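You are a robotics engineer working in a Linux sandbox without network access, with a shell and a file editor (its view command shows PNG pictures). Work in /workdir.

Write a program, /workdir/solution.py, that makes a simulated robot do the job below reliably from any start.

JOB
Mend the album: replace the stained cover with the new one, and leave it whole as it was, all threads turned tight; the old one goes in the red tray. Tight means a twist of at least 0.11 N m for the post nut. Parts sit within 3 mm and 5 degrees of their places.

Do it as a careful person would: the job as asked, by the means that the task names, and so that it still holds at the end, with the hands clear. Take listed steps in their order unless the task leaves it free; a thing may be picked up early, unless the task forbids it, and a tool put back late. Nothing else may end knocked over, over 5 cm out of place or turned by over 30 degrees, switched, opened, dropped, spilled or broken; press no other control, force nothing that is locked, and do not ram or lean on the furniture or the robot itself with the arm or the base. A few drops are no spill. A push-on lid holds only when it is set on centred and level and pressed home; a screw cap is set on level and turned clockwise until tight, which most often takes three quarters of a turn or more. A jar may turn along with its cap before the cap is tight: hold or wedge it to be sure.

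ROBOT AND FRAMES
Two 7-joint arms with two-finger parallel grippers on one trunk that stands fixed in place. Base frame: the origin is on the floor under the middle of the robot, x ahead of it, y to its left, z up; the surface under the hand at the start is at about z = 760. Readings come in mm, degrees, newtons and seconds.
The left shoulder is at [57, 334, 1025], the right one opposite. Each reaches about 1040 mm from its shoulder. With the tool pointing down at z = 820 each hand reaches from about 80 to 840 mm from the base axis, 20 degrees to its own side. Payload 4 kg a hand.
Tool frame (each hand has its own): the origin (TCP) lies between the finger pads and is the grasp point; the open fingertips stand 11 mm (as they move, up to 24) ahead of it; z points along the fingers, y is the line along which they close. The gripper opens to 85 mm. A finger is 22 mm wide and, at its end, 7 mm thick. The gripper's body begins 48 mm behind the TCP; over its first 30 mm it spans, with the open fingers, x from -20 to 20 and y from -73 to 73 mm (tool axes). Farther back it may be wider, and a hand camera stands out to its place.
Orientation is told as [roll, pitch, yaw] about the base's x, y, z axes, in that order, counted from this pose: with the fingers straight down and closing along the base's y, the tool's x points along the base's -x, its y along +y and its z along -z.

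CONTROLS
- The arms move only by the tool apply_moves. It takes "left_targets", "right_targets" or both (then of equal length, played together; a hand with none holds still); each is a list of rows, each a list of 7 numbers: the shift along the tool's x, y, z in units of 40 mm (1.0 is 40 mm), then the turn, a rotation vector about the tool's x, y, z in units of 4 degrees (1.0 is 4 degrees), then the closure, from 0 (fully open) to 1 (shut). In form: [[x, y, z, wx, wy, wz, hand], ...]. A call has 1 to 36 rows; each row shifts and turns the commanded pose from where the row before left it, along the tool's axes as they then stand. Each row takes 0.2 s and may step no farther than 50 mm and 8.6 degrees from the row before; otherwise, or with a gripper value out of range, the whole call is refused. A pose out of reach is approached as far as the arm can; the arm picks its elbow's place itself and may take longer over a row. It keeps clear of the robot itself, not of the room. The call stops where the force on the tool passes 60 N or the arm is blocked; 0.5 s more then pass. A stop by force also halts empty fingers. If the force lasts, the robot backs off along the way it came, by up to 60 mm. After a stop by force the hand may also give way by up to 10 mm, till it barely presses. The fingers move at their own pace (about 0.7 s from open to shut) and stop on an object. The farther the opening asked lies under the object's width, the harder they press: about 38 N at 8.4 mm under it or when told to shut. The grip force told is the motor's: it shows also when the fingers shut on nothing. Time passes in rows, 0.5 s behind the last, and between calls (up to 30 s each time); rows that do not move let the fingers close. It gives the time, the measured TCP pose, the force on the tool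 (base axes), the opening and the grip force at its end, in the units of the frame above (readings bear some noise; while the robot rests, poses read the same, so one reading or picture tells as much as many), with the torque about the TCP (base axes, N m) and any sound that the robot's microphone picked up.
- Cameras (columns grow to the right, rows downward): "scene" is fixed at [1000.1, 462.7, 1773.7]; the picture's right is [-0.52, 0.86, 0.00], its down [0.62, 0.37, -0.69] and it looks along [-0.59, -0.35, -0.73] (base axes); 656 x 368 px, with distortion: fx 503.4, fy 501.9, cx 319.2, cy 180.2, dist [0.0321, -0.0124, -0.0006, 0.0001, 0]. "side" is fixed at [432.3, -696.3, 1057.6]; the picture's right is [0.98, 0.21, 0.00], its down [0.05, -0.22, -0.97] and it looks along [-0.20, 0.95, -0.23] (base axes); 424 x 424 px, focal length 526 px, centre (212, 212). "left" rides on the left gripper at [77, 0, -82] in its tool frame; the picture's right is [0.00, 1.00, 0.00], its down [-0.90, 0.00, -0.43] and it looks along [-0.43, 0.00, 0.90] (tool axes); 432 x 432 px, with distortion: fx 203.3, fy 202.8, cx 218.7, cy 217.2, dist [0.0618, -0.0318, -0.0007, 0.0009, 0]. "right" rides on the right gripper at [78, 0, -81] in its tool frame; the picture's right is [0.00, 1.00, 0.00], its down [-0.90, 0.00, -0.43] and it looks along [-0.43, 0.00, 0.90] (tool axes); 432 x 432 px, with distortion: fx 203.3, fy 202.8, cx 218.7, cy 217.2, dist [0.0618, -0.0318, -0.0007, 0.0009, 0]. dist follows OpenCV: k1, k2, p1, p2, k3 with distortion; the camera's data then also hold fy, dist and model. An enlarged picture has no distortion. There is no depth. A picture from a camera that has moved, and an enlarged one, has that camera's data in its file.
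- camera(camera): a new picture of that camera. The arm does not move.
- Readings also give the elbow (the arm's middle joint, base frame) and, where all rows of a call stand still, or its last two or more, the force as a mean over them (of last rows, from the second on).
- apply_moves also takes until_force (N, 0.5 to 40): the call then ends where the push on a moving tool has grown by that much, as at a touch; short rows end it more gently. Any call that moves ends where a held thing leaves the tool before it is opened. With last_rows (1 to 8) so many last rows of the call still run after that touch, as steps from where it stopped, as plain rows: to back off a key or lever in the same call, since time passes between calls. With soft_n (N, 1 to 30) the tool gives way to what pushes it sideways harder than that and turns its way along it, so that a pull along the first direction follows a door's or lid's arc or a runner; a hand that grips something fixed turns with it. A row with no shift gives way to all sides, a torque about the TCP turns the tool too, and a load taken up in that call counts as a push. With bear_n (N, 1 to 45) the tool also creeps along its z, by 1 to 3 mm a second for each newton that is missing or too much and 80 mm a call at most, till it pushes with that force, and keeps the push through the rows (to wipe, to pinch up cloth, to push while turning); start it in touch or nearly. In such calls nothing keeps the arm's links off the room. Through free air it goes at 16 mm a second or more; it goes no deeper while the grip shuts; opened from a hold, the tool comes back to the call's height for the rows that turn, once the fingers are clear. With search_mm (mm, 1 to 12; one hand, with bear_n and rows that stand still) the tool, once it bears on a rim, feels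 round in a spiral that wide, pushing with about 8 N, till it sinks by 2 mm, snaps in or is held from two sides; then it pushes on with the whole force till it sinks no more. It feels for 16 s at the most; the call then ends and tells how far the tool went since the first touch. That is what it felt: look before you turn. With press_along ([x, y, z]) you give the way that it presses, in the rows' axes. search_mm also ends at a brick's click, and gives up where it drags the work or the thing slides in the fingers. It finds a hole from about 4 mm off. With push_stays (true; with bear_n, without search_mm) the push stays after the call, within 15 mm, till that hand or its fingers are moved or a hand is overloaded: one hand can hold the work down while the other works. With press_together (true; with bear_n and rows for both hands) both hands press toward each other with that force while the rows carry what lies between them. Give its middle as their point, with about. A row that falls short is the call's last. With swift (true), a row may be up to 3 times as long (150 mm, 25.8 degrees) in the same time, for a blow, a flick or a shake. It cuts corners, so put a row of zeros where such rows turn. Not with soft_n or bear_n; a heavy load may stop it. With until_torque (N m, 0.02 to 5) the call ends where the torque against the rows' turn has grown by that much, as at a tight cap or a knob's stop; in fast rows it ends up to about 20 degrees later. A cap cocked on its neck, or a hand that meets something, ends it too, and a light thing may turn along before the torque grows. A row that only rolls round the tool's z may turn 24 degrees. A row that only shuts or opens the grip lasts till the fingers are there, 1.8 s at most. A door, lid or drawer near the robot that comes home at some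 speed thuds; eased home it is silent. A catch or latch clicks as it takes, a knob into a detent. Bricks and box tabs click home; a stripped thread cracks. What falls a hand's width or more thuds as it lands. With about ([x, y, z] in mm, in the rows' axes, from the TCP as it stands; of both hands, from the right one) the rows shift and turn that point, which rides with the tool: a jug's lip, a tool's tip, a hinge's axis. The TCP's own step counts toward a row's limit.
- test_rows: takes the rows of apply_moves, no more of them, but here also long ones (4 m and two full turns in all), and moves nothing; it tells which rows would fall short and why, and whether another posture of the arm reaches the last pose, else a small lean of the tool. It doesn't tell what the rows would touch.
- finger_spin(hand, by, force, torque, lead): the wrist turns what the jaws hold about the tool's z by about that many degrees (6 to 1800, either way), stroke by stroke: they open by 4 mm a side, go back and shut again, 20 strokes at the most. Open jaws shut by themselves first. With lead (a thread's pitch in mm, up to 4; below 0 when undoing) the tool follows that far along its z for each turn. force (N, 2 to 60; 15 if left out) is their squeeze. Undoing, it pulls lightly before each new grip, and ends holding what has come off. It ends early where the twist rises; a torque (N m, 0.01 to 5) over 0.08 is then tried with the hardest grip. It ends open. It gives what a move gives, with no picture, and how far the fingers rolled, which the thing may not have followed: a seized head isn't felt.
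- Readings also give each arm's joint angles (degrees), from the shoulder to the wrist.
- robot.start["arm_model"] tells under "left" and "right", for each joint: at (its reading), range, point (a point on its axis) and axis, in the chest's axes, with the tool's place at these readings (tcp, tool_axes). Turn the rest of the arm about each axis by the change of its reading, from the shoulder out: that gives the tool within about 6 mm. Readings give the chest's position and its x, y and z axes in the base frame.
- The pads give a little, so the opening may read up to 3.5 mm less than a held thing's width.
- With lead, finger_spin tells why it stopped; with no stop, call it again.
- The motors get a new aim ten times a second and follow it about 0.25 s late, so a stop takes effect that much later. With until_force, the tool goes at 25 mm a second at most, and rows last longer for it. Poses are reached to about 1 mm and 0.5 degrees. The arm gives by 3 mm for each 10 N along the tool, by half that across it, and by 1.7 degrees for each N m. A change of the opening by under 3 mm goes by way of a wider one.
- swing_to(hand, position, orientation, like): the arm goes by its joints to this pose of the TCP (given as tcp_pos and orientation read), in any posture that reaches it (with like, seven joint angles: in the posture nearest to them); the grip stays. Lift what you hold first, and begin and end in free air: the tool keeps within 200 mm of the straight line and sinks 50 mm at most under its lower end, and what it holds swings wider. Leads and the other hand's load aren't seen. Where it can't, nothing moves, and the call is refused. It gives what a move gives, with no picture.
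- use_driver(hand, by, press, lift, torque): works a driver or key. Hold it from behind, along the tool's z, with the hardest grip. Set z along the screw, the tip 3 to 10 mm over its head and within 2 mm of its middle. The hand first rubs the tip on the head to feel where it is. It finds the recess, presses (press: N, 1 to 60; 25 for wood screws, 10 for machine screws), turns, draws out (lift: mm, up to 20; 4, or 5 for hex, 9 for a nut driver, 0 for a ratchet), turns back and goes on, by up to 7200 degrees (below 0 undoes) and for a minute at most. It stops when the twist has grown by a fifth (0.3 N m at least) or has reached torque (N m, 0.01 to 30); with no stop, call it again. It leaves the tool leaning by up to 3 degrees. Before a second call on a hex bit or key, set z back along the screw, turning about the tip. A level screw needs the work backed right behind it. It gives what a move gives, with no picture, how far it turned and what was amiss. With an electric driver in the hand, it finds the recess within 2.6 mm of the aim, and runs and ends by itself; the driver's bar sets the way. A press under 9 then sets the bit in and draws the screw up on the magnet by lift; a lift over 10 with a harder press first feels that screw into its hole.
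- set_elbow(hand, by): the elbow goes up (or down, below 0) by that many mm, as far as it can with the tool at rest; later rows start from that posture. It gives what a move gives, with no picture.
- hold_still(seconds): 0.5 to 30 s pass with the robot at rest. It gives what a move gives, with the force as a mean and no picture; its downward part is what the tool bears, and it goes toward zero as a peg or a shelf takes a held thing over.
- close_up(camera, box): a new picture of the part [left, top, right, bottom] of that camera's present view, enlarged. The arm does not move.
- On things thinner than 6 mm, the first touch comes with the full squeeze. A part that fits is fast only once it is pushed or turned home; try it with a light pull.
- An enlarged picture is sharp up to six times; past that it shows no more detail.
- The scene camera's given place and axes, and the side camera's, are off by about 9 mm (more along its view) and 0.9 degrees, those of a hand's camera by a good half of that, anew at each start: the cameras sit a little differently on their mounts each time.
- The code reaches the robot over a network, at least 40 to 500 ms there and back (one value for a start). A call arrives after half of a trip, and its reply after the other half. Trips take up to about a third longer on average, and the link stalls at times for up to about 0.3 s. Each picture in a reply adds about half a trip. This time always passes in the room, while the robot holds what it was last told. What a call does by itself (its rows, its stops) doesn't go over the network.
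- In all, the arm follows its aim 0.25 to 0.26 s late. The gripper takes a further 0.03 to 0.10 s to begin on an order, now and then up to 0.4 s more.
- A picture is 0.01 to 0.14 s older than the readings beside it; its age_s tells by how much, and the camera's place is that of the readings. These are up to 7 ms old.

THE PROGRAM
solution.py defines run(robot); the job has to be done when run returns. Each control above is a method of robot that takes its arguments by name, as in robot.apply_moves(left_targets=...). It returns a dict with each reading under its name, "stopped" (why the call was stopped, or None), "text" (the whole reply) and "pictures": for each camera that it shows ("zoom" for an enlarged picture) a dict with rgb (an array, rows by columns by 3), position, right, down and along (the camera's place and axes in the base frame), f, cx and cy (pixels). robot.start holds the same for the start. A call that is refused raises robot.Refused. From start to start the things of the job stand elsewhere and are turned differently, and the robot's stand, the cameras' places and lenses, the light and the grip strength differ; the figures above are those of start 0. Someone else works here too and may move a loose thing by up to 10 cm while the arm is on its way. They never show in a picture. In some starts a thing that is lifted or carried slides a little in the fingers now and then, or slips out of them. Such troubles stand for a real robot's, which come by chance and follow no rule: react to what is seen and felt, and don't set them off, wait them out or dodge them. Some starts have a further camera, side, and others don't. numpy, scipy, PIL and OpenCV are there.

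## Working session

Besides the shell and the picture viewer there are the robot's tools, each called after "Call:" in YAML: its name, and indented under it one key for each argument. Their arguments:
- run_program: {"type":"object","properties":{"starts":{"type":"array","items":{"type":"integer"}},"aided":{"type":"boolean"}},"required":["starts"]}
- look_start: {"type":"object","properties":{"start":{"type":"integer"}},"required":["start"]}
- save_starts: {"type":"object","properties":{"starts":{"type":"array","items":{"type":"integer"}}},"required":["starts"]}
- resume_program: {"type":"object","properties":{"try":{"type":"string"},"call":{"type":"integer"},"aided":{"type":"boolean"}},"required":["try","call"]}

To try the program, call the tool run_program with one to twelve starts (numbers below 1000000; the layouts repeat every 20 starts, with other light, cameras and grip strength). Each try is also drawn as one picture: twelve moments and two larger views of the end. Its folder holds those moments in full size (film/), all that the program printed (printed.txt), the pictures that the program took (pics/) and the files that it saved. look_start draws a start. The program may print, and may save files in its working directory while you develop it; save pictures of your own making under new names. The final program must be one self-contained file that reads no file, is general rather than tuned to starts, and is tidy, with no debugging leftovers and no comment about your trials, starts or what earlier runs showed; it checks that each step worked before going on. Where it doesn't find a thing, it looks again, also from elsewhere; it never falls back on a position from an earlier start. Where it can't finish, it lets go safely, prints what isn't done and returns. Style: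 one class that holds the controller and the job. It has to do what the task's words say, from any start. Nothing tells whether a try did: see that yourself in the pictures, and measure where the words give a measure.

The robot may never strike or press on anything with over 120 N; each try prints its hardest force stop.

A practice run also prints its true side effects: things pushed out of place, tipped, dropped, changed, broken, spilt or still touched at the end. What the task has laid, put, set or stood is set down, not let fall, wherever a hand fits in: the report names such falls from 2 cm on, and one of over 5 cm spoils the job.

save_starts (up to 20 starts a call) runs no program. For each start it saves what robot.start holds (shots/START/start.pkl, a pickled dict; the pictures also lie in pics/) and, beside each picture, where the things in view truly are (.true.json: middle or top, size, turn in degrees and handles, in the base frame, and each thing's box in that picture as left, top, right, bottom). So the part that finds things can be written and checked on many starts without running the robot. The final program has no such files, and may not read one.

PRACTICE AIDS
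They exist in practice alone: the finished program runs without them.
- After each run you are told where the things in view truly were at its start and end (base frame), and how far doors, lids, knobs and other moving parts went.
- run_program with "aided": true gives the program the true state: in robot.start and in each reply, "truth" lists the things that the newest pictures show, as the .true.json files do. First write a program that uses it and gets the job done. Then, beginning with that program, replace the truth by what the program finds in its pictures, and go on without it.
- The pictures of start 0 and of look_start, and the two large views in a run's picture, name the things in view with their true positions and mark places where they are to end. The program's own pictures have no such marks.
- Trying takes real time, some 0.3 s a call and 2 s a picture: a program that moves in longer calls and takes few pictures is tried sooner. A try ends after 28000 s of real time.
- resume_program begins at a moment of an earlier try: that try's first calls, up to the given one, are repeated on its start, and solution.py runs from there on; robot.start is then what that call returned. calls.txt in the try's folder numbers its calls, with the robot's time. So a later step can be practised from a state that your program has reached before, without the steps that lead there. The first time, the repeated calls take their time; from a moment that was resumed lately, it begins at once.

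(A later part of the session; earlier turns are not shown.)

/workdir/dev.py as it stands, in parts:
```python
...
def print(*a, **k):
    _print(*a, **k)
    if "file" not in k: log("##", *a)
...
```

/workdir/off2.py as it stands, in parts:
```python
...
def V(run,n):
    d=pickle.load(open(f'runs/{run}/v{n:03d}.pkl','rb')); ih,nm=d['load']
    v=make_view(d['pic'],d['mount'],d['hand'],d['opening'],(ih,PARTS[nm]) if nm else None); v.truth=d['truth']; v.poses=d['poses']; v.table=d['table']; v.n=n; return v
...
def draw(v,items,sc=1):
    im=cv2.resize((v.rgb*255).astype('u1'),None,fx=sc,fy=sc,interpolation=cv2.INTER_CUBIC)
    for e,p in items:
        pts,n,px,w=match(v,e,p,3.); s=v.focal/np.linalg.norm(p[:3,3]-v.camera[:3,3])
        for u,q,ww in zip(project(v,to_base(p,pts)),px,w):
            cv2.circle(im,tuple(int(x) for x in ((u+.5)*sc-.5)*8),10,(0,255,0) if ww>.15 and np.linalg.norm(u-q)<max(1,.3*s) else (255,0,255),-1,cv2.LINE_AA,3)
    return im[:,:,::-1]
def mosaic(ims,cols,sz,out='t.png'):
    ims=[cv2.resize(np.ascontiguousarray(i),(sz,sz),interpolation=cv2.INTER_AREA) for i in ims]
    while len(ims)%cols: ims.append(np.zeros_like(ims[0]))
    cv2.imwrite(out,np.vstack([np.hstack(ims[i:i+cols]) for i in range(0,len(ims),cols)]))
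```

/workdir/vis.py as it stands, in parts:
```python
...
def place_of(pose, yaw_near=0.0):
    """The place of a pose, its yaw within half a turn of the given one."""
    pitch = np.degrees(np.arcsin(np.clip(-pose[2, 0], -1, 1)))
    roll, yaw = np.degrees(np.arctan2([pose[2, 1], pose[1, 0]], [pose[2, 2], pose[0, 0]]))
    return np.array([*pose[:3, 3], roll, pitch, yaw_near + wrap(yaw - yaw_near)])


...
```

```bash
cd /workdir && cat job.py
```

```text
TABLE_GUESS = 760.0
SHOULDER, REACH = np.array([57.0, 334.0]), 700.0
OUTLOOKS = [(450, 50), (420, 230), (420, -130), (560, 100), (330, 20)]
STROKE_CW, STROKE_CCW = -20.0, 268.0   # the yaws between which the wrist turns a nut
STROKE_RISE = 0.8                      # how far such a stroke moves the nut along its post
TIGHT = 0.18                           # N m, with a margin over the twist that the job asks for
TOPPLED = 30.0                         # the lean from which a nut has to be righted
NUT_MIDDLE = np.array([0.0, 0.0, 8.0])
TRIES = 8
SEATS = {"album": frame(), "stained cover": frame(z=PAGES_TOP), "new cover": frame(z=PAGES_TOP),
         "strip": frame(z=BAR_TOP), "near nut": frame(-POST_X, 0, STRIP_TOP), "far nut": frame(POST_X, 0, STRIP_TOP)}
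IN_TRAY = frame(0, 35, TRAY_FLOOR)
GRIPPER_BODY = fill([(-20, 20, -55, 55, 35, 80), (-37, 54, -37, 37, 83, 97), (-92, -62, -22, 22, 80, 98),
                     (-45, 45, -45, 45, 140, 150)], 20)


def hand_points(opening):
    """Points, in the hand's frame, that fill the two fingers and the gripper's body."""
    fingers = [[x, side * (opening / 2 + share * (7 if height < 7 else 10.5 + 0.43 * height)), height - TIP]
               for x, side, share, height in grid(np.linspace(-11, 11, 5), (-1, 1), np.linspace(0, 1, 5),
                                                  (0, 7, 14, 21, 28, 35, 45))]
    return np.vstack([fingers, GRIPPER_BODY])


def kept_above(hand, floor):
    """A pose of the hand, raised if need be so that the fingertips' corners stay above a height."""
    return moved(hand, z=max(0, floor - to_base(hand, grid((-11, 11), (0,), (-TIP,)))[:, Z].min()))


def sideways_yaws(point):
    """Yaws at which the arm can lean the hand either way over a point."""
    outward = np.degrees(np.arctan2(*(point[:2] - SHOULDER)[::-1]))
    return [outward + side + turn for turn in (0, 20, -20) for side in (90, 270)]


def toppled(name, pose):
    return PARTS[name] is NUT and lean(pose) > TOPPLED


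def grasps(name, pose):
    """Poses of the hand in which it can hold a part, the better ones first."""
    part = PARTS[name]
    if not toppled(name, pose):
        return [pose @ frame(yaw=turn) @ frame(offset, 0, part.hold) for offset in part.offsets for turn in part.turns]
    middle, floor = to_base(pose, NUT_MIDDLE), to_base(pose, NUT.edges[:, :3])[:, Z].min()
    if lean(pose) < 180 - TOPPLED:
        ways = [(0, np.degrees(np.arctan2(-pose[Y, Z], -pose[X, Z])), offset) for offset in part.offsets]
    else:
        ways = [(-40, yaw, 5) for yaw in sideways_yaws(middle)] + [(0, *way) for way in grid(part.turns, part.offsets)]
    return [kept_above(frame(*middle, pitch=pitch, yaw=yaw) @ frame(offset, 0, TIP - 4), floor + 1.2)
            for pitch, yaw, offset in ways]


class AlbumMender:
    """The controller and the job. A step that goes wrong raises RuntimeError and is tried afresh."""

    def __init__(self, robot):
        self.robot = robot
        self.table = TABLE_GUESS
        self.poses = {}              # where each part was last known to be
        self.unsure = set()          # the parts that may lie otherwise by now
        self.top = "stained cover"   # the layer by which the album is recognised
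        self.load = None             # the part in the fingers, ...
        self.in_hand = None          # ... its pose there ...
        self.home = None             # ... and where it can be set down
        self.closure = 0.0
        self.read(robot.start)
        self.mount = np.eye(4)       # how the camera truly sits, against what it reports
        self.lens = make_view(robot.start["pictures"]["left"], self.mount, self.hand, 0, None)
        self.eye = np.linalg.inv(self.hand) @ self.lens.camera

    # ----- moving -----

    def read(self, reply):
        self.reply = reply
        self.hand = frame(*reply["left_tcp_pos"], *reply["left_orientation"])
        self.aim = place_of(self.hand, 170 - reply["left_joint angles"][6])
        if self.load:
            self.poses[self.load] = self.hand @ self.in_hand

    def rows_to(self, place, step=30.0):
        """Rows from the aim to a place, which becomes the aim."""
        change = place - self.aim
        count = int(np.ceil(max(np.linalg.norm(change[:3]) / step, abs(change[3:]).sum() / 8.2, 1e-9)))
        rows = []
        for _ in range(count):
            move = np.linalg.inv(frame(*self.aim)) @ frame(*(self.aim + change / count))
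            self.aim = self.aim + change / count
            turn = Rotation.from_matrix(move[:3, :3]).as_rotvec(degrees=True)
            rows.append([*(FLIP @ move[:3, 3] / 40), *(FLIP @ turn / 4), self.closure])
        return rows

    def rows_by(self, shift, step=30.0):
        return self.rows_to(self.aim + [*shift, 0, 0, 0], step)

    def rows_up(self, by, step=30.0):
        return self.rows_by((0, 0, by), step)

    def rows_easing(self):
        """Rows that take back what the arm has given under its push."""
        return self.rows_up(np.clip(0.35 * self.reply["left_contact_force"][Z], 0, 4))

    def rows_opening(self, opening):
        """A row that moves the fingers to an opening; 0 is the full grip."""
        self.closure = float(np.clip(0.99 - opening / 88.5, 0, 1)) if opening else 1.0
        return self.pause(1)

    def rows_twisting(self, yaw, rate=24.0):
        """Rows that roll the hand about its own axis to a yaw, by rate degrees each."""
        turn, self.aim[YAW] = yaw - self.aim[YAW], yaw
        count = int(abs(turn) / rate) + 1
        return [[0, 0, 0, 0, 0, -turn / count / 4, self.closure]] * count

    def pause(self, count):
        return [[0, 0, 0, 0, 0, 0, self.closure]] * count

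    def play(self, rows, **options):
        """Play rows; tell whether they ended at a touch or twist that the options were set for."""
        for first in range(0, len(rows), 36):
            self.read(self.robot.apply_moves(left_targets=np.array(rows[first:first + 36]).tolist(), **options))
            stopped = self.reply["stopped"]
            if self.load and ("left the tool" in str(stopped)
                              or self.reply["left_opening"] < PARTS[self.load].width - 6):
                name, self.load = self.load, None
                self.unsure.add(name)
                raise RuntimeError(f"the {name} slipped out of the fingers")
            if stopped and ("until_force" in options or "until_torque" in options):
                return True
            if stopped:
                raise RuntimeError(stopped)
        return False

    def set_opening(self, opening):
        self.play(self.rows_opening(opening))

    def safe_height(self):
        """The TCP's height at which the hand and its load pass over everything."""
        if not self.load:
            return self.table + 100
        lowest = to_base(self.poses[self.load], corners_of(PARTS[self.load]))[:, Z].min()
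        return self.table + POST_TOP + 10 + self.hand[Z, 3] - lowest

    def rise(self, step=15.0):
        self.play(self.rows_up(max(self.safe_height() - self.aim[Z], 0), step) + self.pause(1))

    def travel(self, target):
        """Go to a pose by way of the safe height; below that height, feel the way."""
        place, safe = place_of(target, 135), self.safe_height()
        above = place.copy()
        above[Z] = max(place[Z], safe)
        rows = self.rows_up(safe - self.aim[Z], 15) if self.aim[Z] < safe - 1 else []
        self.play(rows + self.rows_to(above) + self.pause(2))
        if place[Z] < safe - 1 and self.play(self.rows_to(place, 5) + self.pause(1), until_force=4):
            raise RuntimeError("something is in the hand's way")

    def settle(self, target, tolerance):
        """Correct the hand's pose until the fingertips are within tolerance of their aim."""
        for _ in range(10):
            error = place_of(target, self.aim[YAW]) - self.aim
            miss = to_base(target, [0, 0, -TIP]) - to_base(self.hand, [0, 0, -TIP])
            if np.linalg.norm(miss[:2]) < tolerance and abs(miss[Z]) < 0.8 and abs(error[3:]).max() < 0.4:
                return
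            error[3:] *= abs(error[3:]) > 0.25
            self.play(self.rows_to(self.aim + error * (0.7 if np.linalg.norm(miss) < 1.5 else 1)) + self.pause(2))
        if np.linalg.norm(miss) > 2:
            raise RuntimeError("the hand does not reach its place")

    def feel_down(self, depth, slow, down=(0, 0, -1)):
        """Go straight down, the last part slowly; tell whether that ended at a touch."""
        fast = self.rows_by(np.multiply(down, depth - slow), 5) if depth > slow else []
        return self.play(fast + self.rows_by(np.multiply(down, min(depth, slow)), 2), until_force=2.5)

    def release(self, name):
        """Open the fingers just clear of a part and lift them off it."""
        self.load = None
        self.play(self.rows_easing() + self.rows_opening(PARTS[name].width + 8))
        self.rise()

    # ----- seeing -----

    def look(self, points=None):
        """A view from where the hand is, enlarged to hold the points."""
        size = len(self.lens.rgb)
        side, corner = size, np.zeros(2)
        if points is not None:
            self.lens.camera = self.hand @ self.eye @ self.mount
            pixels = project(self.lens, points).clip(0, size)
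            side = int(np.clip(np.ptp(pixels, axis=0).max() + 24, size / 6, size))
            corner = np.clip((pixels.min(0) + pixels.max(0) - side) / 2, 0, size - side)
        left, top = corner.astype(int).tolist()
        picture = self.robot.close_up(camera="left", box=[left, top, left + side, top + side])["pictures"]["zoom"]
        hand = camera_of(picture) @ np.linalg.inv(self.eye)
        load = (self.in_hand, PARTS[self.load]) if self.load else None
        return make_view(picture, self.mount, hand, self.reply["left_opening"], load)

    def look_at(self, name, pose):
        return self.look(to_base(pose, corners_of(PARTS[name])))

    def stand_over(self, point, yaw, height=0.0, aside=0.0):
        """Bring the camera above a point, the TCP at a height over the table or else at the safe one."""
        z = max(self.table + height, self.safe_height())
        ahead = -self.eye[X, 3] - 0.2 * (z + self.eye[Z, 3] - point[Z])
        offset = to_base(frame(*point, yaw=yaw), [ahead, aside, 0])[:2] - SHOULDER
        offset *= min(1, np.sqrt(REACH ** 2 - (z - self.table) ** 2) / np.linalg.norm(offset))
        self.travel(frame(*(SHOULDER + offset), z, yaw=yaw))

    def views_round(self, point, size, height=0.0):
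        """Views from four sides of all that lies within size of a point."""
        views = []
        if not self.load:
            self.set_opening(85)
        for yaw in (0, 90, 180, 270)[::1 if self.aim[YAW] < 135 else -1]:
            self.stand_over(point, yaw, height, -60)
            views.append(self.look(point + to_base(frame(yaw=yaw), grid((-size, size), (-size, size), (0,)))))
        return views

    def survey(self, x, y):
        """A view of the table from high up."""
        if not self.load:
            self.set_opening(85)
        self.travel(frame(x, y, self.table + 320))
        return self.look()

    def recognise(self, name):
        """Whether a picture from here shows the part about where it should be; if so, note its pose."""
        part = PARTS[name]
        pose, agreed = fit([self.look_at(name, self.poses[name])], part.edges, self.poses[name], part.doubt)
        if agreed > 0.62:
            self.poses[name] = pose
        return agreed > 0.62

    def apart_from_others(self, name, pose):
        """Whether a pose is not that of another part of the same shape."""
        return all(apart(pose, known) > 15 or abs(pose[Z, 3] - known[Z, 3]) > 10
                   for other, known in self.poses.items()
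                   if other != name and PARTS[other].boxes == PARTS[name].boxes)

    def sightings(self, name):
        """Rough poses of a part, from one outlook after another."""
        for x, y in OUTLOOKS:
            poses = rough_poses([self.survey(x, y)], PARTS[name], (x, y), 330, [self.table + 10])
            yield from [pose for pose in poses if np.linalg.norm(pose[:2, 3] - SHOULDER) < REACH + 60
                        and self.apart_from_others(name, pose)][:2]

    def examine(self, name, guess):
        """Whether close views show the part near a guess, however it lies; if so, note its pose."""
        part = PARTS[name]
        centre = np.r_[to_base(guess, middle_of(part))[:2], self.table + 10]
        views = self.views_round(centre, 90 + part.boxes[0][1] / 2, 150)
        heights = self.table + np.arange(0, 48 if len(part.postures) > 1 else 1, 6)
        spots = rough_poses(views, part, guess[:3, 3], 110, heights)
        for spot in [spot for spot in spots if self.apart_from_others(name, spot)][:3]:
            if part is NUT:
                views = self.views_round(to_base(spot, NUT_MIDDLE), 15)
            pose, agreed = fit_postures(views, part, spot)
            if agreed > 0.7 and self.apart_from_others(name, pose):
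                break
        else:
            return False
        if part is NUT and lean(pose) < 0.1 and pose[Z, 3] < self.table + 1.2:
            pose[Z, 3] = self.table
        if part.period == 180 and abs(wrap(heading(pose) - heading(self.poses.get(name, frame())))) > 90:
            pose = pose @ frame(yaw=180)
        self.poses[name] = pose
        self.unsure.discard(name)
        return True

    def find(self, name):
        """Look for a part where it should be, then round about there, then all over the table."""
        part, last = PARTS[name], self.poses.get(name)
        if last is not None and name not in self.unsure:
            self.stand_over(to_base(last, middle_of(part)), self.aim[YAW] if part is NUT else heading(last),
                            aside=-50 if self.load == "stained cover" else 0)
            if self.recognise(name):
                return
            print(f"The {name} is not where it was; looking for it.")
        guesses = itertools.chain([] if last is None else [last], self.sightings(name))
        if not any(self.examine(name, guess) for guess in guesses):
            raise LookupError(f"the {name} is nowhere to be seen")

    def on_album(self, name):
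        """Whether the part was last seen with the posts through it."""
        holes_at = [[0, 0, 0]] if PARTS[name] is NUT else [[-POST_X, 0, 0], [POST_X, 0, 0]]
        off = to_local(self.poses["album"] @ SEATS[name], to_base(self.poses[name], holes_at)) - holes_at
        return bool(np.all(abs(off - [0, 0, 3]) < [5, 5, 5]) and lean(self.poses[name]) < 12)

    def move_album(self, pose):
        """Note a new pose of the album, and with it of the strip and nuts that ride on it."""
        album = frame(*pose[:2, 3], self.table, yaw=heading(pose))
        for name in ("strip", "near nut", "far nut"):
            if name not in self.poses:
                self.poses[name] = album @ SEATS[name]
            elif self.on_album(name):
< truncated lines 296-451 >
...y(self.pause(3) + self.rows_by(shift, 4), bear_n=5)
        self.rise()

    def turn_over(self, name, hand):
        """Lift a toppled nut and set it down with the hand leaning so as to turn it toward upright."""
        print(f"The {name} has toppled; turning it over.")
        spots = self.free_spots(name)
        self.approach(name, hand)
        self.grip(name)
        pitch = min(55.0, abs(np.degrees(np.arctan2(self.in_hand[X, Z], self.in_hand[Z, Z]))))
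        from_middle = frame(*-to_base(self.in_hand, NUT_MIDDLE))
        hands = [kept_above(frame(*spot[:2, 3], self.table + 11, pitch=pitch, yaw=yaw) @ from_middle, self.table)
                 for spot in spots for yaw in sideways_yaws(spot[:3, 3])]
        self.home = self.roomiest(name, hands, NUT.width + 8)[0] @ self.in_hand
        self.lift(name)
        self.set_down()

    def set_down(self):
        """Lay the load at its home."""
        name = self.load
        target = self.home @ np.linalg.inv(self.in_hand)
        above = moved(target, z=POST_TOP + 10 + self.table - to_base(self.home, corners_of(PARTS[name]))[:, Z].min())
        self.travel(above)
        self.settle(above, 1.5)
        self.feel_down(self.aim[Z] - target[Z, 3] + 8, 14)
        if self.aim[Z] > target[Z, 3] + 9:
            raise RuntimeError(f"something lies where the {name} is to go")
        self.release(name)

    def set_down_elsewhere(self):
        if self.load.endswith("cover") or toppled(self.load, self.in_hand):
            self.feel_down(self.aim[Z] - self.table - TIP + 8, 60)
            self.release(self.load)
        else:
            self.home = self.free_spots(self.load)[0]
            self.set_down()

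    def let_go(self):
        """After trouble: set down what is held, at its home or else where it can be, and lift the hand."""
        for way in (self.set_down, self.set_down_elsewhere):
            try:
                if self.load:
                    way()
            except (RuntimeError, self.robot.Refused) as trouble:
                print(f"While setting down: {trouble}.")
        self.load = None
        if self.closure == 1:
            self.play(self.rows_easing() + self.rows_opening(self.reply["left_opening"] + 8))
        self.rise(10)

    def lower_on_posts(self, seat, tolerance):
        """Lower the load's holes over the posts, circling if it catches; tell whether it reached its seat."""
        above = frame(*seat[:2, 3], self.table + POST_TOP + 3, yaw=heading(seat))
        self.travel(moved(above, z=7) @ np.linalg.inv(self.in_hand))
        self.sight_load()
        self.settle(above @ np.linalg.inv(self.in_hand), 0.3)
        self.feel_down(self.poses[self.load][Z, 3] - seat[Z, 3] + 3, 40)
        for radius in (0.0, 1.0, 2.0):
            circle = [to_base(frame(yaw=turn), [radius, 0, 0]) for turn in range(0, 361, 45) if radius]
            steps = np.diff([np.zeros(3), *circle, np.zeros(3)], axis=0)
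            self.play([row for step in steps for row in self.rows_by(step)] + self.pause(4), bear_n=3.5)
            if abs(self.poses[self.load][Z, 3] - seat[Z, 3]) < tolerance:
                return True
        return False

    # ----- the nuts -----

    def nut_height(self, name):
        return self.poses[name][Z, 3] - self.table

    def count_stroke(self, name, rise):
        self.poses[name][Z, 3] = self.table + np.clip(self.nut_height(name) + rise, STRIP_TOP, THREAD_TOP)

    def nut_grasp(self, name, yaw):
        return moved(facing(self.poses[name], yaw), z=NUT.hold)

    def take_hold(self, name):
        """See the nut between the open fingers, centre them on it and grip it."""
        if not self.recognise(name):
            raise RuntimeError(f"the {name} is no longer between the fingers")
        self.settle(self.nut_grasp(name, self.aim[YAW]), 0.6)
        self.grip(name)

    def wind_back(self, yaw):
        """Open the fingers, lift them clear of the strip, and roll the hand back for the next stroke."""
        self.play(self.rows_easing() + self.rows_opening(NUT.width + 8) + self.rows_up(3) + self.rows_twisting(yaw))

    def is_threaded(self):
        """Whether a light pull on the gripped nut meets the album's weight; if so, ease it back."""
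        self.play(self.rows_easing() + self.rows_up(4.5, 2.5) + self.pause(6))
        threaded = self.reply["left_mean force"][Z] < -1.4
        if threaded:
            self.play(self.rows_up(-4.5, 1.5))
        return threaded

    def unscrew(self, name):
        """Turn a nut off its post, stroke by stroke, and lift it."""
        self.approach(name, self.nut_grasp(name, STROKE_CW))
        for _ in range(14):
            self.take_hold(name)
            if self.nut_height(name) < STRIP_TOP + 0.6:
                self.play(self.rows_twisting(self.aim[YAW] + 30, 6), bear_n=9)
            self.play(self.rows_twisting(STROKE_CCW))
            self.count_stroke(name, STROKE_RISE)
            if self.nut_height(name) > THREAD_TOP - 1 and not self.is_threaded():
                self.lift(name)
                return
            self.wind_back(STROKE_CW)
        raise RuntimeError(f"the {name} does not come off")

    def gauge_nut(self, name):
        """Rest the held nut on the strip, to feel how low it sits in the fingers."""
        spot = facing(self.poses["album"] @ frame(0.3 * SEATS[name][X, 3], 0, STRIP_TOP), STROKE_CCW)
        self.travel(moved(spot, z=9) @ np.linalg.inv(self.in_hand))
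        if not self.feel_down(13, 13):
            raise RuntimeError("the strip is not felt")
        self.play(self.pause(4), bear_n=3)
        self.in_hand = moved(self.in_hand, z=STRIP_TOP - self.nut_height(name))
        self.read(self.reply)

    def start_nut(self, name):
        """Seat the held nut on its post and turn it onto the thread; tell whether it took."""
        self.find_album()
        spot = facing(self.poses["album"] @ frame(SEATS[name][X, 3]), STROKE_CCW)
        self.stand_over(spot[:3, 3] + [0, 0, POST_TOP], STROKE_CCW)
        seat = moved(self.sight_posts(spot, [0], STRIP_TOP), z=THREAD_TOP)
        self.gauge_nut(name)
        if not self.lower_on_posts(seat, 1.0) and not self.is_threaded():
            return False
        self.load, self.poses[name] = None, seat
        axis = (FLIP @ self.in_hand[:3, 3]).tolist()
        self.play(self.rows_twisting(STROKE_CW, 8.2), bear_n=7, until_torque=0.2, about=axis)
        if not self.is_threaded():
            self.lift(name)
            return False
        self.count_stroke(name, -STROKE_RISE)
        self.wind_back(STROKE_CCW)
        return True

    def holds_twist(self):
        """Whether two small further turns both meet the twist of a tight nut."""
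        for _ in range(2):
            self.play(self.rows_twisting(self.aim[YAW] - 4, 2.5), bear_n=9)
            if self.reply["left_torque"][Z] < TIGHT:
                return False
        return True

    def tighten(self, name):
        """Turn a nut down, stroke by stroke, until it is tight; the push keeps the album from turning."""
        for _ in range(14):
            self.take_hold(name)
            rate = 24.0 if self.nut_height(name) > STRIP_TOP + 1.8 else 8.2
            if self.play(self.rows_twisting(STROKE_CW, rate), bear_n=9, until_torque=0.22) and self.holds_twist():
                self.release(name)
                return
            self.count_stroke(name, STROKE_RISE * (self.aim[YAW] - STROKE_CCW) / (STROKE_CCW - STROKE_CW))
            self.wind_back(STROKE_CCW)
        raise RuntimeError(f"the {name} does not get tight")

    # ----- the steps of the job -----

    def park_right_hand(self):
        start = frame(*self.reply["right_tcp_pos"], *self.reply["right_orientation"])
        way = FLIP @ to_local(start, [400, -420, self.table + 320])
        count = int(np.linalg.norm(way) / 40) + 1
        self.read(self.robot.apply_moves(right_targets=[[*(way / count / 40).tolist(), 0, 0, 0, 0]] * count))
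        if self.reply["stopped"]:
            raise RuntimeError(self.reply["stopped"])

    def touch_table(self):
        spot = self.free_spots("near nut")[0]
        self.set_opening(0)
        self.travel(moved(spot, z=140))
        if not self.feel_down(140 - TIP + 50, 62):
            raise RuntimeError("the table is not felt")
        self.play(self.pause(5), bear_n=3)
        self.table = self.hand[Z, 3] - TIP
        self.rise()

    def calibrate(self):
        """Learn how the camera sits from four views of the old cover; tell whether they agree."""
        part, pose, views = PARTS[self.top], self.poses[self.top], []
        self.set_opening(85)
        for turn, height, aside in ((0, 160, 50), (0, 120, -50), (100, 190, 0), (190, 130, 0)):
            self.stand_over(to_base(pose, middle_of(part)), heading(pose) + turn, height, aside)
            views.append(self.look(to_base(pose, corners_of(part) * [1.2, 1.2, 1])))
        seen = [fit([view], part.edges, pose, (8, 8, 10, 1, 1, 3))[0] for view in views]
        mount = self.mount
        for _ in range(3):
            matches = [match(view, part.edges, shown, 2.5) for view, shown in zip(views, seen)]
            pose, error = solve(views, matches, pose, (20, 20, 0, 0, 0, 10), (8, 8, 8, 1, 1, 1))
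            mount, seen = mount @ error, [pose] * len(views)
            for view in views:
                view.camera = view.camera @ error
        agreed = min(agreement(view, part.edges, pose) for view in views)
        if agreed < 0.7 or likeness(views[0], part, pose) < part.likeness:
            return False
        self.mount = mount
        self.move_album(pose)
        return True

    def get_ready(self, name):
        """Find the album by its cover, feel the table's height, and learn how the camera sits."""
        self.park_right_hand()
        for guess in self.sightings(name):
            self.poses.clear()
            self.move_album(guess)
            self.touch_table()
            self.move_album(guess)
            if self.calibrate():
                return
        raise LookupError("the album is nowhere to be seen")

    def find_supply(self, name):
        self.find(name)
        self.poses["cover rest"] = moved(self.poses[name], z=-12)

    def take_off(self, name):
        """Take a nut or the strip off the posts and lay it on the table."""
        spot = self.free_spots(name)[0]
        self.find_album()
        self.find(name)
        if PARTS[name] is NUT and self.on_album(name):
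            self.unscrew(name)
        else:
            self.pick(name)
        self.home = spot
        self.set_down()
        self.find(name)
        if self.poses[name][Z, 3] > self.table + 3 or lean(self.poses[name]) > 5:
            raise RuntimeError(f"the {name} does not lie on the table")

    def in_tray(self, name):
        x, y, z = abs(to_local(self.poses["tray"], to_base(self.poses[name], corners_of(PARTS[name])))).max(0)
        return x < 95 and y < 75 and z < TRAY_FLOOR + 14

    def discard(self, name):
        """See to it that the old cover lies in the tray."""
        self.find("tray")
        if self.top == name:
            self.find_album()
        else:
            self.find(name)
        if not self.in_tray(name):
            self.pick(name)
            self.home = self.poses["tray"] @ IN_TRAY
            self.find("tray")
            self.home = self.poses["tray"] @ IN_TRAY
            self.sight_load()
            self.set_down()
            self.find(name)
        if not self.in_tray(name):
            raise RuntimeError(f"the {name} does not lie in the tray")

    def put_on(self, name):
        """Lay the new cover or the strip over the posts."""
        self.find(name)
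        self.pick(name)
        foot = SEATS[name][Z, 3]
        for _ in range(3):
            self.find_album()
            self.move_album(self.sight_posts(self.poses["album"], [-POST_X, POST_X], foot))
            if self.lower_on_posts(self.poses["album"] @ SEATS[name], 3.0):
                break
            self.rise(7)
        else:
            raise RuntimeError(f"the {name} does not go over the posts")
        self.release(name)
        self.find(name)
        under = frame(*self.poses[name][:2, 3], self.table, yaw=heading(self.poses[name]))
        posts = self.sight_posts(under, [-POST_X, POST_X], foot + PARTS[name].boxes[-1][-1])
        self.top = "new cover"
        self.move_album(posts)

    def screw_on(self, name):
        """Put a nut on its post and turn it tight."""
        self.find_album()
        self.find(name)
        if self.on_album(name):
            self.approach(name, self.nut_grasp(name, STROKE_CCW))
        else:
            self.pick(name)
            if not any(self.start_nut(name) for _ in range(2)):
                raise RuntimeError(f"the {name} does not take the thread")
        self.tighten(name)
        if self.nut_height(name) > STRIP_TOP + 1.5:
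            self.take_off(name)
            raise RuntimeError(f"the {name} jammed before it was down")

    def check_album(self, name):
        self.find_album()
        for nut in ("near nut", "far nut"):
            self.find(nut)
            if not self.on_album(nut):
                raise RuntimeError(f"the {nut} is not on the {name}")

    def attempt(self, step, name):
        """Try a step on a part until it works, with a fresh look at the part after each trouble."""
        tries = TRIES
        while tries > 0:
            try:
                step(name)
                return True
            except (RuntimeError, LookupError, self.robot.Refused) as trouble:
                print(f"Trouble: {trouble}.")
                tries -= TRIES / 2 if isinstance(trouble, LookupError) else 1
                self.unsure.add(name)
                with contextlib.suppress(RuntimeError, self.robot.Refused):
                    self.let_go()
        return False

    def mend(self):
        steps = [("find", self.get_ready, "stained cover"),
                 ("find", self.find, "tray"),
                 ("find", self.find_supply, "new cover"),
                 ("take off", self.take_off, "near nut"),
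                 ("take off", self.take_off, "far nut"),
                 ("take off", self.take_off, "strip"),
                 ("discard", self.discard, "stained cover"),
                 ("put on", self.put_on, "new cover"),
                 ("put on", self.put_on, "strip"),
                 ("screw on", self.screw_on, "near nut"),
                 ("screw on", self.screw_on, "far nut"),
                 ("check", self.discard, "stained cover"),
                 ("check", self.check_album, "album")]
        while steps and self.attempt(*steps[0][1:]):
            steps.pop(0)
        with contextlib.suppress(RuntimeError, self.robot.Refused):
            self.travel(frame(*OUTLOOKS[0], self.table + 300))
        undone = "; ".join(f"{verb} the {name}" for verb, _, name in steps)
        print(f"Not done: {undone}." if undone else "The album is mended.")


def run(robot):
    AlbumMender(robot).mend()
```

```bash
cd /workdir && cat dev.py && cat off2.py && cat t1.py && cat ed.py tl.py lg mv.py
```

```text
# ---- development wrapper (not part of the final program) ----
import pickle, time, sys
np.set_printoptions(precision=1, suppress=True, linewidth=200)
_fit = fit
LOG = open("log.txt", "w")
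def log(*a): print(*a, file=LOG, flush=True)
_print = print
def print(*a, **k):
    _print(*a, **k)
    if "file" not in k: log("##", *a)
NM = {"strip": "spine strip", "near nut": "post nut", "far nut": "post nut", "tray": "red tray"}
def fit(views, edges, pose, spreads):
    p, q = _fit(views, edges, pose, spreads); name = next((n for n, t in PARTS.items() if getattr(t, "edges", None) is edges), "posts")
    e = ""
    c = [t for t in views[-1].truth if t["name"] == NM.get(name, name) and "centre" in t]
    if c:
        mid = to_base(p, middle_of(PARTS[name])); t = min(c, key=lambda t: np.linalg.norm(np.array(t["centre"]) - mid))
        e = f"err {mid - t['centre']} yaw {wrap(heading(p) - t.get('yaw', 0) - 90):.1f} tilt {t.get('tilt')}"
    log(f"      fit v{[v.n for v in views]} {name} q={q:.2f} {place_of(p)} moved {place_of(np.linalg.inv(pose) @ p)} {e}")
    return p, q
class Dev(AlbumMender):
    n = 0; depth = 0; calls = 0
    def look(self, points=None):
        v = super().look(points); Dev.n += 1; v.n = Dev.n; v.truth = self.robot.last.get("truth", [])
        pic = self.robot.last["pictures"]["zoom"]; d = place_of(np.linalg.inv(self.hand) @ v.hand)
        if abs(d).max() > .25: log("      hand/picture differ", d.round(2).tolist())
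        pickle.dump(dict(pic=pic, hand=v.hand, mount=self.mount, opening=v.opening, load=(self.in_hand, self.load), truth=v.truth, poses=dict(self.poses), table=self.table), open(f"v{v.n:03d}.pkl", "wb"))
        return v
    def play(self, rows, **o):
        try: return super().play(rows, **o)
        finally:
            r = self.reply; Dev.calls += 1
            if o or r["stopped"] or "reach" in r["text"] or "left_mean force" in r and len(rows) == 8:
                log(f"      play t={r['t']} {len(rows)} {({k: v for k, v in o.items() if k != 'about'})} {self.aim} F{r.get('left_mean force', r['left_contact_force'])} T{r['left_torque'][2]} op {r['left_opening']} {(r['stopped'] or '')[-50:]} {'REACH' if 'reach' in r['text'] else ''}")
    def settle(self, target, tol):
        c = Dev.calls; super().settle(target, tol)
        log(f"      settle {tol} n={Dev.calls - c} {np.round(place_of(target, self.aim[YAW]) - self.aim, 2).tolist()}")
def traced(name):
    f = getattr(Dev, name)
    def g(self, *a, **k):
        log("  " * Dev.depth + f"{name} {[x for x in a if isinstance(x, str)]} t={self.reply['t']}"); Dev.depth += 1
        try:
            r = f(self, *a, **k)
            if r is not None and name != "best_grasp": log("  " * Dev.depth + f"{name} -> {place_of(r) if isinstance(r, np.ndarray) else r}")
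            if name == "best_grasp": log("  " * Dev.depth + f"clearance {r[0]:.1f} {place_of(r[1] @ r[2])}")
            if name == "calibrate": log("table", self.table, "mount", place_of(self.mount))
            return r
        finally: Dev.depth -= 1
    setattr(Dev, name, g)
for _n in "get_ready touch_table calibrate find_supplies take_off discard put_on screw_on check_album unscrew start_nut tighten is_threaded pick set_down let_go free_spot examine best_grasp sight_load sight_posts lower_on_posts".split(): traced(_n)
class Tap:
    def __init__(s, r): s.r = r; s.start = r.start; s.Refused = r.Refused
    def apply_moves(s, **k): return s.r.apply_moves(**k)
    def close_up(s, **k): s.last = s.r.close_up(**k); return s.last
def run(robot):
    t = time.time(); m = Dev(Tap(robot)); m.mend(); print("robot time", m.reply["t"], "real", round(time.time() - t), "views", Dev.n, "calls", Dev.calls)
from vis import *
import pickle,glob,time,os
np.set_printoptions(precision=2,suppress=True,linewidth=220)
NM={'strip':'spine strip','near nut':'post nut','far nut':'post nut','tray':'red tray'}
def V(run,n):
    d=pickle.load(open(f'runs/{run}/v{n:03d}.pkl','rb')); ih,nm=d['load']
    v=make_view(d['pic'],d['mount'],d['hand'],d['opening'],(ih,PARTS[nm]) if nm else None); v.truth=d['truth']; v.poses=d['poses']; v.table=d['table']; v.n=n; return v
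def true(v,name,p=None):
    p=v.hand[:2,3] if p is None else p
    t=min([t for t in v.truth if t['name']==NM.get(name,name) and 'centre' in t],key=lambda t:np.linalg.norm(np.array(t['centre'][:2])-p))
    return frame(*t['centre'][:2],t['foot_top_z'][0],yaw=t['yaw']+90)@frame(y=43 if 'cover' in name or name=='album' else 0)
def diff(a,b): return place_of(np.linalg.inv(b)@a)
def draw(v,items,sc=1):
    im=cv2.resize((v.rgb*255).astype('u1'),None,fx=sc,fy=sc,interpolation=cv2.INTER_CUBIC)
    for e,p in items:
        pts,n,px,w=match(v,e,p,3.); s=v.focal/np.linalg.norm(p[:3,3]-v.camera[:3,3])
        for u,q,ww in zip(project(v,to_base(p,pts)),px,w):
            cv2.circle(im,tuple(int(x) for x in ((u+.5)*sc-.5)*8),10,(0,255,0) if ww>.15 and np.linalg.norm(u-q)<max(1,.3*s) else (255,0,255),-1,cv2.LINE_AA,3)
    return im[:,:,::-1]
def mosaic(ims,cols,sz,out='t.png'):
    ims=[cv2.resize(np.ascontiguousarray(i),(sz,sz),interpolation=cv2.INTER_AREA) for i in ims]
    while len(ims)%cols: ims.append(np.zeros_like(ims[0]))
    cv2.imwrite(out,np.vstack([np.hstack(ims[i:i+cols]) for i in range(0,len(ims),cols)]))
from off2 import *
exec(open('job.py').read())
for r,ns,name,c in (('018_start107',(71,72),'near nut',(483,211)),('018_start105',(46,47),'far nut',(514,97)),('018_start105',(41,42),'far nut',(470,27)),('018_start101',(96,97),'far nut',(580,145)),('018_start101',(59,60),'new cover',(430,185)),('018_start100',(53,54),'new cover',(493,79))):
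    vs=[V(r,n) for n in ns]; part=PARTS[name]; t=time.time()
    sp=rough_poses(vs,part,c,110,760+np.arange(0,48,6)); print(r,ns,'%.1fs'%(time.time()-t),[(x['centre'],x.get('tilt'),x['yaw']) for x in vs[0].truth if x['name']==NM.get(name,name) and 'centre' in x])
    for s in sp[:3]:
        t=time.time(); p,q=fit_postures(vs,part,s); print('   ',place_of(s)[[0,1,2,5]],'->',to_base(p,middle_of(part)),'lean %.0f q %.2f  %.1fs'%(lean(p),q,time.time()-t), p[:3,2])
def edit(f,*pairs):
    s=open(f).read()
    for a,b in zip(pairs[::2],pairs[1::2]):
        assert s.count(a)==1,(a,s.count(a)); s=s.replace(a,b)
    open(f,'w').write(s)
import sys,re,pickle,numpy as np,os
run=sys.argv[1]; d=f'runs/{run}'
last={}; seen=set(); ctx=[]; 
lines=open(d+'/log.txt').read().splitlines()
buf=[]
for i,l in enumerate(lines):
    s=re.sub(' +',' ',l.strip())
    m=re.match(r"(\w+) \[(.*)\] t=([\d.]+)",s)
    if m and m[1] in 'take_off discard put_on screw_on check_album unscrew start_nut tighten pick set_down let_go examine'.split():
        buf.append(f"{m[1]}{'('+m[2].strip(chr(39))+')' if m[2] and l[0]!=' ' else ''}@{i+1}")
    if s.startswith('##'): buf.append(f"[{s[3:70]}]@{i+1}")
    m=re.match(r"fit v\[(.*?)\]",s)
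    if m:
        n=int(m[1].split(',')[-1])
        if n in seen: continue
        seen.add(n)
        tr=pickle.load(open(f'{d}/v{n:03d}.pkl','rb'))['truth']
        for t in tr:
            if t['name'] in ('album','red tray','cover rest','cover board','blank board') and 'centre' in t and t['name']!='blank board':
                p=np.array([*t['centre'][:2],t.get('yaw',0)]); o=last.setdefault(t['name'],p)
                dy=(p[2]-o[2]+180)%360-180
                if np.linalg.norm((p-o)[:2])>8 or abs(dy)>8:
                    print(' '.join(buf)); buf=[]
                    print(f"   -> v{n}@{i+1} {t['name']} by {(p-o)[:2]} {dy:.0f}deg"); last[t['name']]=p
print(' '.join(buf))
#!/bin/bash
# lg run from to
sed -n "$2,$3p" runs/$1/log.txt | grep -v hand/picture | sed -E "s/ +/ /g; s/\[ /[/g; s/ moved \[[^]]*\]//; s/ tilt (0|None)//; s/'//g; s/ -?0\. -?0\. / /g; s/es on the row.*//; s/until_/u/g" | cut -c1-150
import sys,pickle,glob,numpy as np
# prints every jump of a part between consecutive views that show it
for run in sys.argv[1:]:
    last={}; out=[]
    for f in sorted(glob.glob(f'runs/{run}/v???.pkl')):
        d=pickle.load(open(f,'rb')); n=int(f[-7:-4])
        for t in d['truth']:
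            if 'centre' not in t or t['name'] in('blank board','album'): continue
            k=t['name']; p=np.array(t['centre'],float)
            if k=='post nut':
                L=last.setdefault(k,[])
                if any(np.linalg.norm(p-q)<7 for q in L): continue
                L.append(p); out.append(f"v{n}:nut{p.astype(int).tolist()}"+(f"t{t['tilt']}" if t.get('tilt') else '')+('H' if d['load'][1] else ''))
            elif k in last and np.linalg.norm(p-last[k])>12 and not (d['load'][1] and d['load'][1].split()[-1] in k and d['load'][1].split()[0] in k+' strip'):
                out.append(f"v{n}:{k}{last[k].astype(int).tolist()}>{p.astype(int).tolist()}"+(f"t{t['tilt']}" if t.get('tilt') else '')); last[k]=p
            elif k not in last: last[k]=p
    print(run,' '.join(out).replace(', ',','))
```

```bash
cd /workdir && sed -n 290,455p job.py; nproc; free -g
```

```text
        """Note a new pose of the album, and with it of the strip and nuts that ride on it."""
        album = frame(*pose[:2, 3], self.table, yaw=heading(pose))
        for name in ("strip", "near nut", "far nut"):
            if name not in self.poses:
                self.poses[name] = album @ SEATS[name]
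            elif self.on_album(name):
                self.poses[name] = album @ np.linalg.inv(self.poses["album"]) @ self.poses[name]
        self.poses["album"], self.poses[self.top] = album, album @ SEATS[self.top]

    def find_album(self):
        album = self.poses["album"]
        self.find(self.top)
        seen, self.poses["album"] = self.poses[self.top], album
        self.move_album(seen)

    def sight_posts(self, pose, offsets, foot):
        """The exact pose of posts at these offsets from a pose on the table, showing from foot up."""
        edges = np.vstack([post(x, foot) for x in offsets])
        spreads = (1.5, 1.5, 0, 0, 0, 1.5 if len(offsets) > 1 else 0)
        pose, agreed = fit([self.look(to_base(pose, edges[:, :3]))], edges, pose, spreads)
        if agreed < 0.5:
            raise RuntimeError("the posts do not show where they should be")
        return pose

    def sight_load(self):
        """See how the load lies in the fingers."""
        part = PARTS[self.load]
        view = self.look_at(self.load, self.poses[self.load])
        view.load = None
        for spreads in (part.play, np.add(part.play, (5, 2, 4, 5, 8, 3))):
            pose, agreed = fit([view], part.edges, self.poses[self.load], spreads)
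            if agreed > 0.65:
                self.poses[self.load], self.in_hand = pose, np.linalg.inv(view.hand) @ pose
                return
        raise RuntimeError(f"the {self.load} lies askew in the fingers")

    def front_edge(self):
        """How near the robot the table is known to reach."""
        return min(to_base(self.poses[name], corners_of(PARTS[name]))[:, X].min()
                   for name in ("album", "tray", "cover rest") if name in self.poses)

    def free_spots(self, name):
        """Poses on bare table near the album with room for a part and the fingers, the best first."""
        grain, half = 4.0, 18
        points = sheet(self.front_edge(), 760, -400, 560, self.table, grain)
        from_album = abs(to_local(self.poses["album"], points) - middle_of(PARTS["album"]))
        bare = colours_at(self.survey(*OUTLOOKS[0]), points)["bare"] * np.any(from_album[..., :2] > (90, 70), axis=-1)
        room = cv2.distanceTransform(np.pad(bare, 1).astype(np.uint8), cv2.DIST_L2, 5)[1:-1, 1:-1] * grain
        room[np.linalg.norm(points[..., :2] - SHOULDER, axis=-1) > REACH + 10] = 0
        way = np.linalg.norm(points - self.poses["album"][:3, 3], axis=-1)
        length, width, _ = corners_of(PARTS[name]).max(0)
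        yaws, scores = range(-30, 150, 15), []
        for yaw in yaws:
            u, v, _ = np.moveaxis(abs(to_local(frame(yaw=yaw), sheet(-half, half, -half, half, 0, 1) * grain)), -1, 0)
            shape = ((u <= length) & (v <= width) | (u <= 12) & (v <= width + 20)).astype(np.uint8)
            margin = cv2.erode(room, shape, borderType=cv2.BORDER_CONSTANT, borderValue=0)
            scores.append(np.where(margin > 0, np.minimum(margin, 18) - 0.04 * way, -np.inf))
        scores, spots = np.array(scores), []
        while scores.max() > -np.inf and len(spots) < 25:
            turn, *best = np.unravel_index(scores.argmax(), scores.shape)
            spots.append(frame(*points[tuple(best)], yaw=yaws[turn]))
            scores[:, np.linalg.norm(points - spots[-1][:3, 3], axis=-1) < 25] = -np.inf
        if not spots:
            raise RuntimeError(f"there is no free place for the {name}")
        return spots

    # ----- picking and placing -----

    def clearance(self, points, name):
        """How far (4 at most) points stay to the side of all parts but one; -20 if they enter the table."""
        gap = 4.0 if points[:, Z].min() > self.table - 0.5 else -20.0
        for other, pose in self.poses.items():
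            x, y, z = to_local(pose, points).T
            for x0, x1, y0, y1, _, top in PARTS[other].boxes if other != name else []:
                gap = np.max([x0 - x, x - x1, y0 - y, y - y1], axis=0)[z < top - 0.5].min(initial=gap)
        return gap

    def roomiest(self, name, hands, opening):
        """The first of these poses of the hand that has the most clearance, and that clearance."""
        points = hand_points(opening)
        return max(((hand, self.clearance(to_base(hand, points), name)) for hand in hands), key=lambda pair: pair[1])

    def best_grasp(self, name, pose):
        return self.roomiest(name, grasps(name, pose), PARTS[name].width + 8)

    def approach(self, name, hand):
        """Bring the open fingers down round a part, looking once more from just above it."""
        grasp = np.linalg.inv(self.poses[name]) @ hand
        self.set_opening(PARTS[name].width + 8)
        self.travel(hand @ frame(z=18))
        if not toppled(name, self.poses[name]) and not self.recognise(name):
            raise RuntimeError(f"the {name} is no longer under the hand")
        hand = self.poses[name] @ grasp
        self.settle(hand @ frame(z=15), 0.8)
        if self.feel_down(to_local(hand, self.aim[:3])[Z], 8, -hand[:3, Z]) and to_local(hand, self.aim[:3])[Z] > 2.5:
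            raise RuntimeError(f"the fingers do not get down beside the {name}")

    def grip(self, name):
        """Shut the fingers on a part, which squares it up between them."""
        self.set_opening(0)
        if abs(self.reply["left_opening"] - PARTS[name].width) > 2.5:
            raise RuntimeError(f"the fingers have not caught the {name}")
        self.home, self.in_hand = self.poses[name].copy(), np.linalg.inv(self.hand) @ self.poses[name]
        if not toppled(name, self.home):
            self.in_hand = frame(self.in_hand[X, 3], 0, self.in_hand[Z, 3])

    def lift(self, name):
        """Take the gripped part as the load and raise it slowly, as it may be on the posts."""
        self.load, self.poses[name] = name, self.hand @ self.in_hand
        if name == self.top:
            self.top = "album"
        self.rise(7)

    def pick(self, name):
        """Lift a loose part; first pull it clear if it is hemmed in, and right it if it is a toppled nut."""
        for _ in range(6):
            hand, room = self.best_grasp(name, self.poses[name])
            if room < 1.5:
                self.pull_clear(name)
            elif toppled(name, self.poses[name]):
                self.turn_over(name, hand)
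            else:
                self.approach(name, hand)
                self.grip(name)
                self.lift(name)
                return
            self.unsure.add(name)
            self.find(name)
        raise RuntimeError(f"the {name} cannot be taken hold of")

    def way_out(self, name):
        """The shortest free slide that gives the fingers the most room at a part."""
        pose, options = self.poses[name], []
        body = to_base(pose, fill(PARTS[name].boxes, 8))
        body[:, Z] = np.maximum(body[:, Z], body[:, Z].min() + 3)
        least = min(self.clearance(body, name), 1) - 1
        for turn in range(0, 360, 20):
            for length in range(15, 121, 15):
                shift = to_base(frame(yaw=turn), [length, 0, 0])
                end = body.mean(0) + shift
                if (self.clearance(body + shift, name) < least or end[X] < self.front_edge() + 10
                        or np.linalg.norm(end[:2] - SHOULDER) > REACH):
                    break
                options.append((self.best_grasp(name, moved(pose, *shift))[1], shift, length))
                if options[-1][0] >= 4:
                    break
        if not options:
            raise RuntimeError(f"the {name} is hemmed in")
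        _, shift, length = max(options, key=lambda option: option[0] - 0.01 * option[2])
        return shift * (length + 5) / length

    def pull_clear(self, name):
        """Slide a part, under the shut fingertips, away from what keeps the fingers from it."""
        print(f"The fingers have no room at the {name}; pulling it clear.")
        shift, top = self.way_out(name), to_base(self.poses[name], middle_of(PARTS[name]) * [1, 1, 0] + [0, 0, 6])
        top[Z] += 7 if PARTS[name] is NUT else 0
        hand, _ = self.roomiest(name, [frame(*top, yaw=yaw) @ frame(offset, 0, TIP)
                                       for offset, yaw in grid((0, 6, -6), range(0, 180, 15))], 0)
        self.set_opening(0)
        self.travel(moved(hand, z=14))
        self.feel_down(22, 22)
        self.play(self.pause(3) + self.rows_by(shift, 4), bear_n=5)
        self.rise()

    def turn_over(self, name, hand):
        """Lift a toppled nut and set it down with the hand leaning so as to turn it toward upright."""
2
               total        used        free      shared  buff/cache   available
Mem:               3           0           3           0           0           3
Swap:              0           0           0
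```

```bash
cd /workdir && cat > t2.py <<'E'
from off2 import *
ims=[]
for r,ns in (('018_start107',(73,74,75,76,77,78,79,80)),):
    for n in ns:
        v=V(r,n); print(n,v.rgb.shape,round(v.focal),place_of(v.hand),[(x['centre'],x.get('tilt')) for x in v.truth if x['name']=='post nut'])
        ims.append(draw(v,[]))
mosaic(ims,4,400)
E
python t2.py
```

```text
73 (432, 432, 3) 1221 [456.16 204.2  802.57  -0.1   -0.05  44.47] [([455.0, 205.0, 766.0], 180), ([543.0, 185.0, 766.0], 0)]
74 (432, 432, 3) 337 [471.64 110.7  859.91  -0.02   0.44  -5.87] [([455.0, 205.0, 766.0], 180), ([543.0, 185.0, 766.0], 0)]
75 (432, 432, 3) 1224 [496.97 199.22 860.05  -0.19  -0.04  -5.92] [([455.0, 205.0, 766.0], 180), ([543.0, 185.0, 766.0], 0)]
76 (432, 432, 3) 1221 [455.83 206.72 804.04  -0.22   0.05  44.1 ] [([455.0, 205.0, 766.0], 180), ([543.0, 185.0, 766.0], 0)]
77 (432, 432, 3) 316 [474.05 110.9  842.67   0.2    0.1   -5.83] [([474.0, 111.0, 824.0], 180), ([543.0, 185.0, 766.0], 0)]
78 (432, 432, 3) 1224 [383.79 110.49 844.68   0.08   0.09 -92.11] [([384.0, 110.0, 826.0], 180), ([543.0, 185.0, 766.0], 0)]
79 (432, 432, 3) 1222 [388.   163.52 843.75   0.08   0.11 -92.1 ] [([388.0, 163.0, 825.0], 180), ([543.0, 185.0, 766.0], 0)]
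80 (432, 432, 3) 320 [474.67 111.26 845.98   0.04   0.09  -5.62] [([475.0, 112.0, 827.0], 180), ([543.0, 185.0, 766.0], 0)]
```

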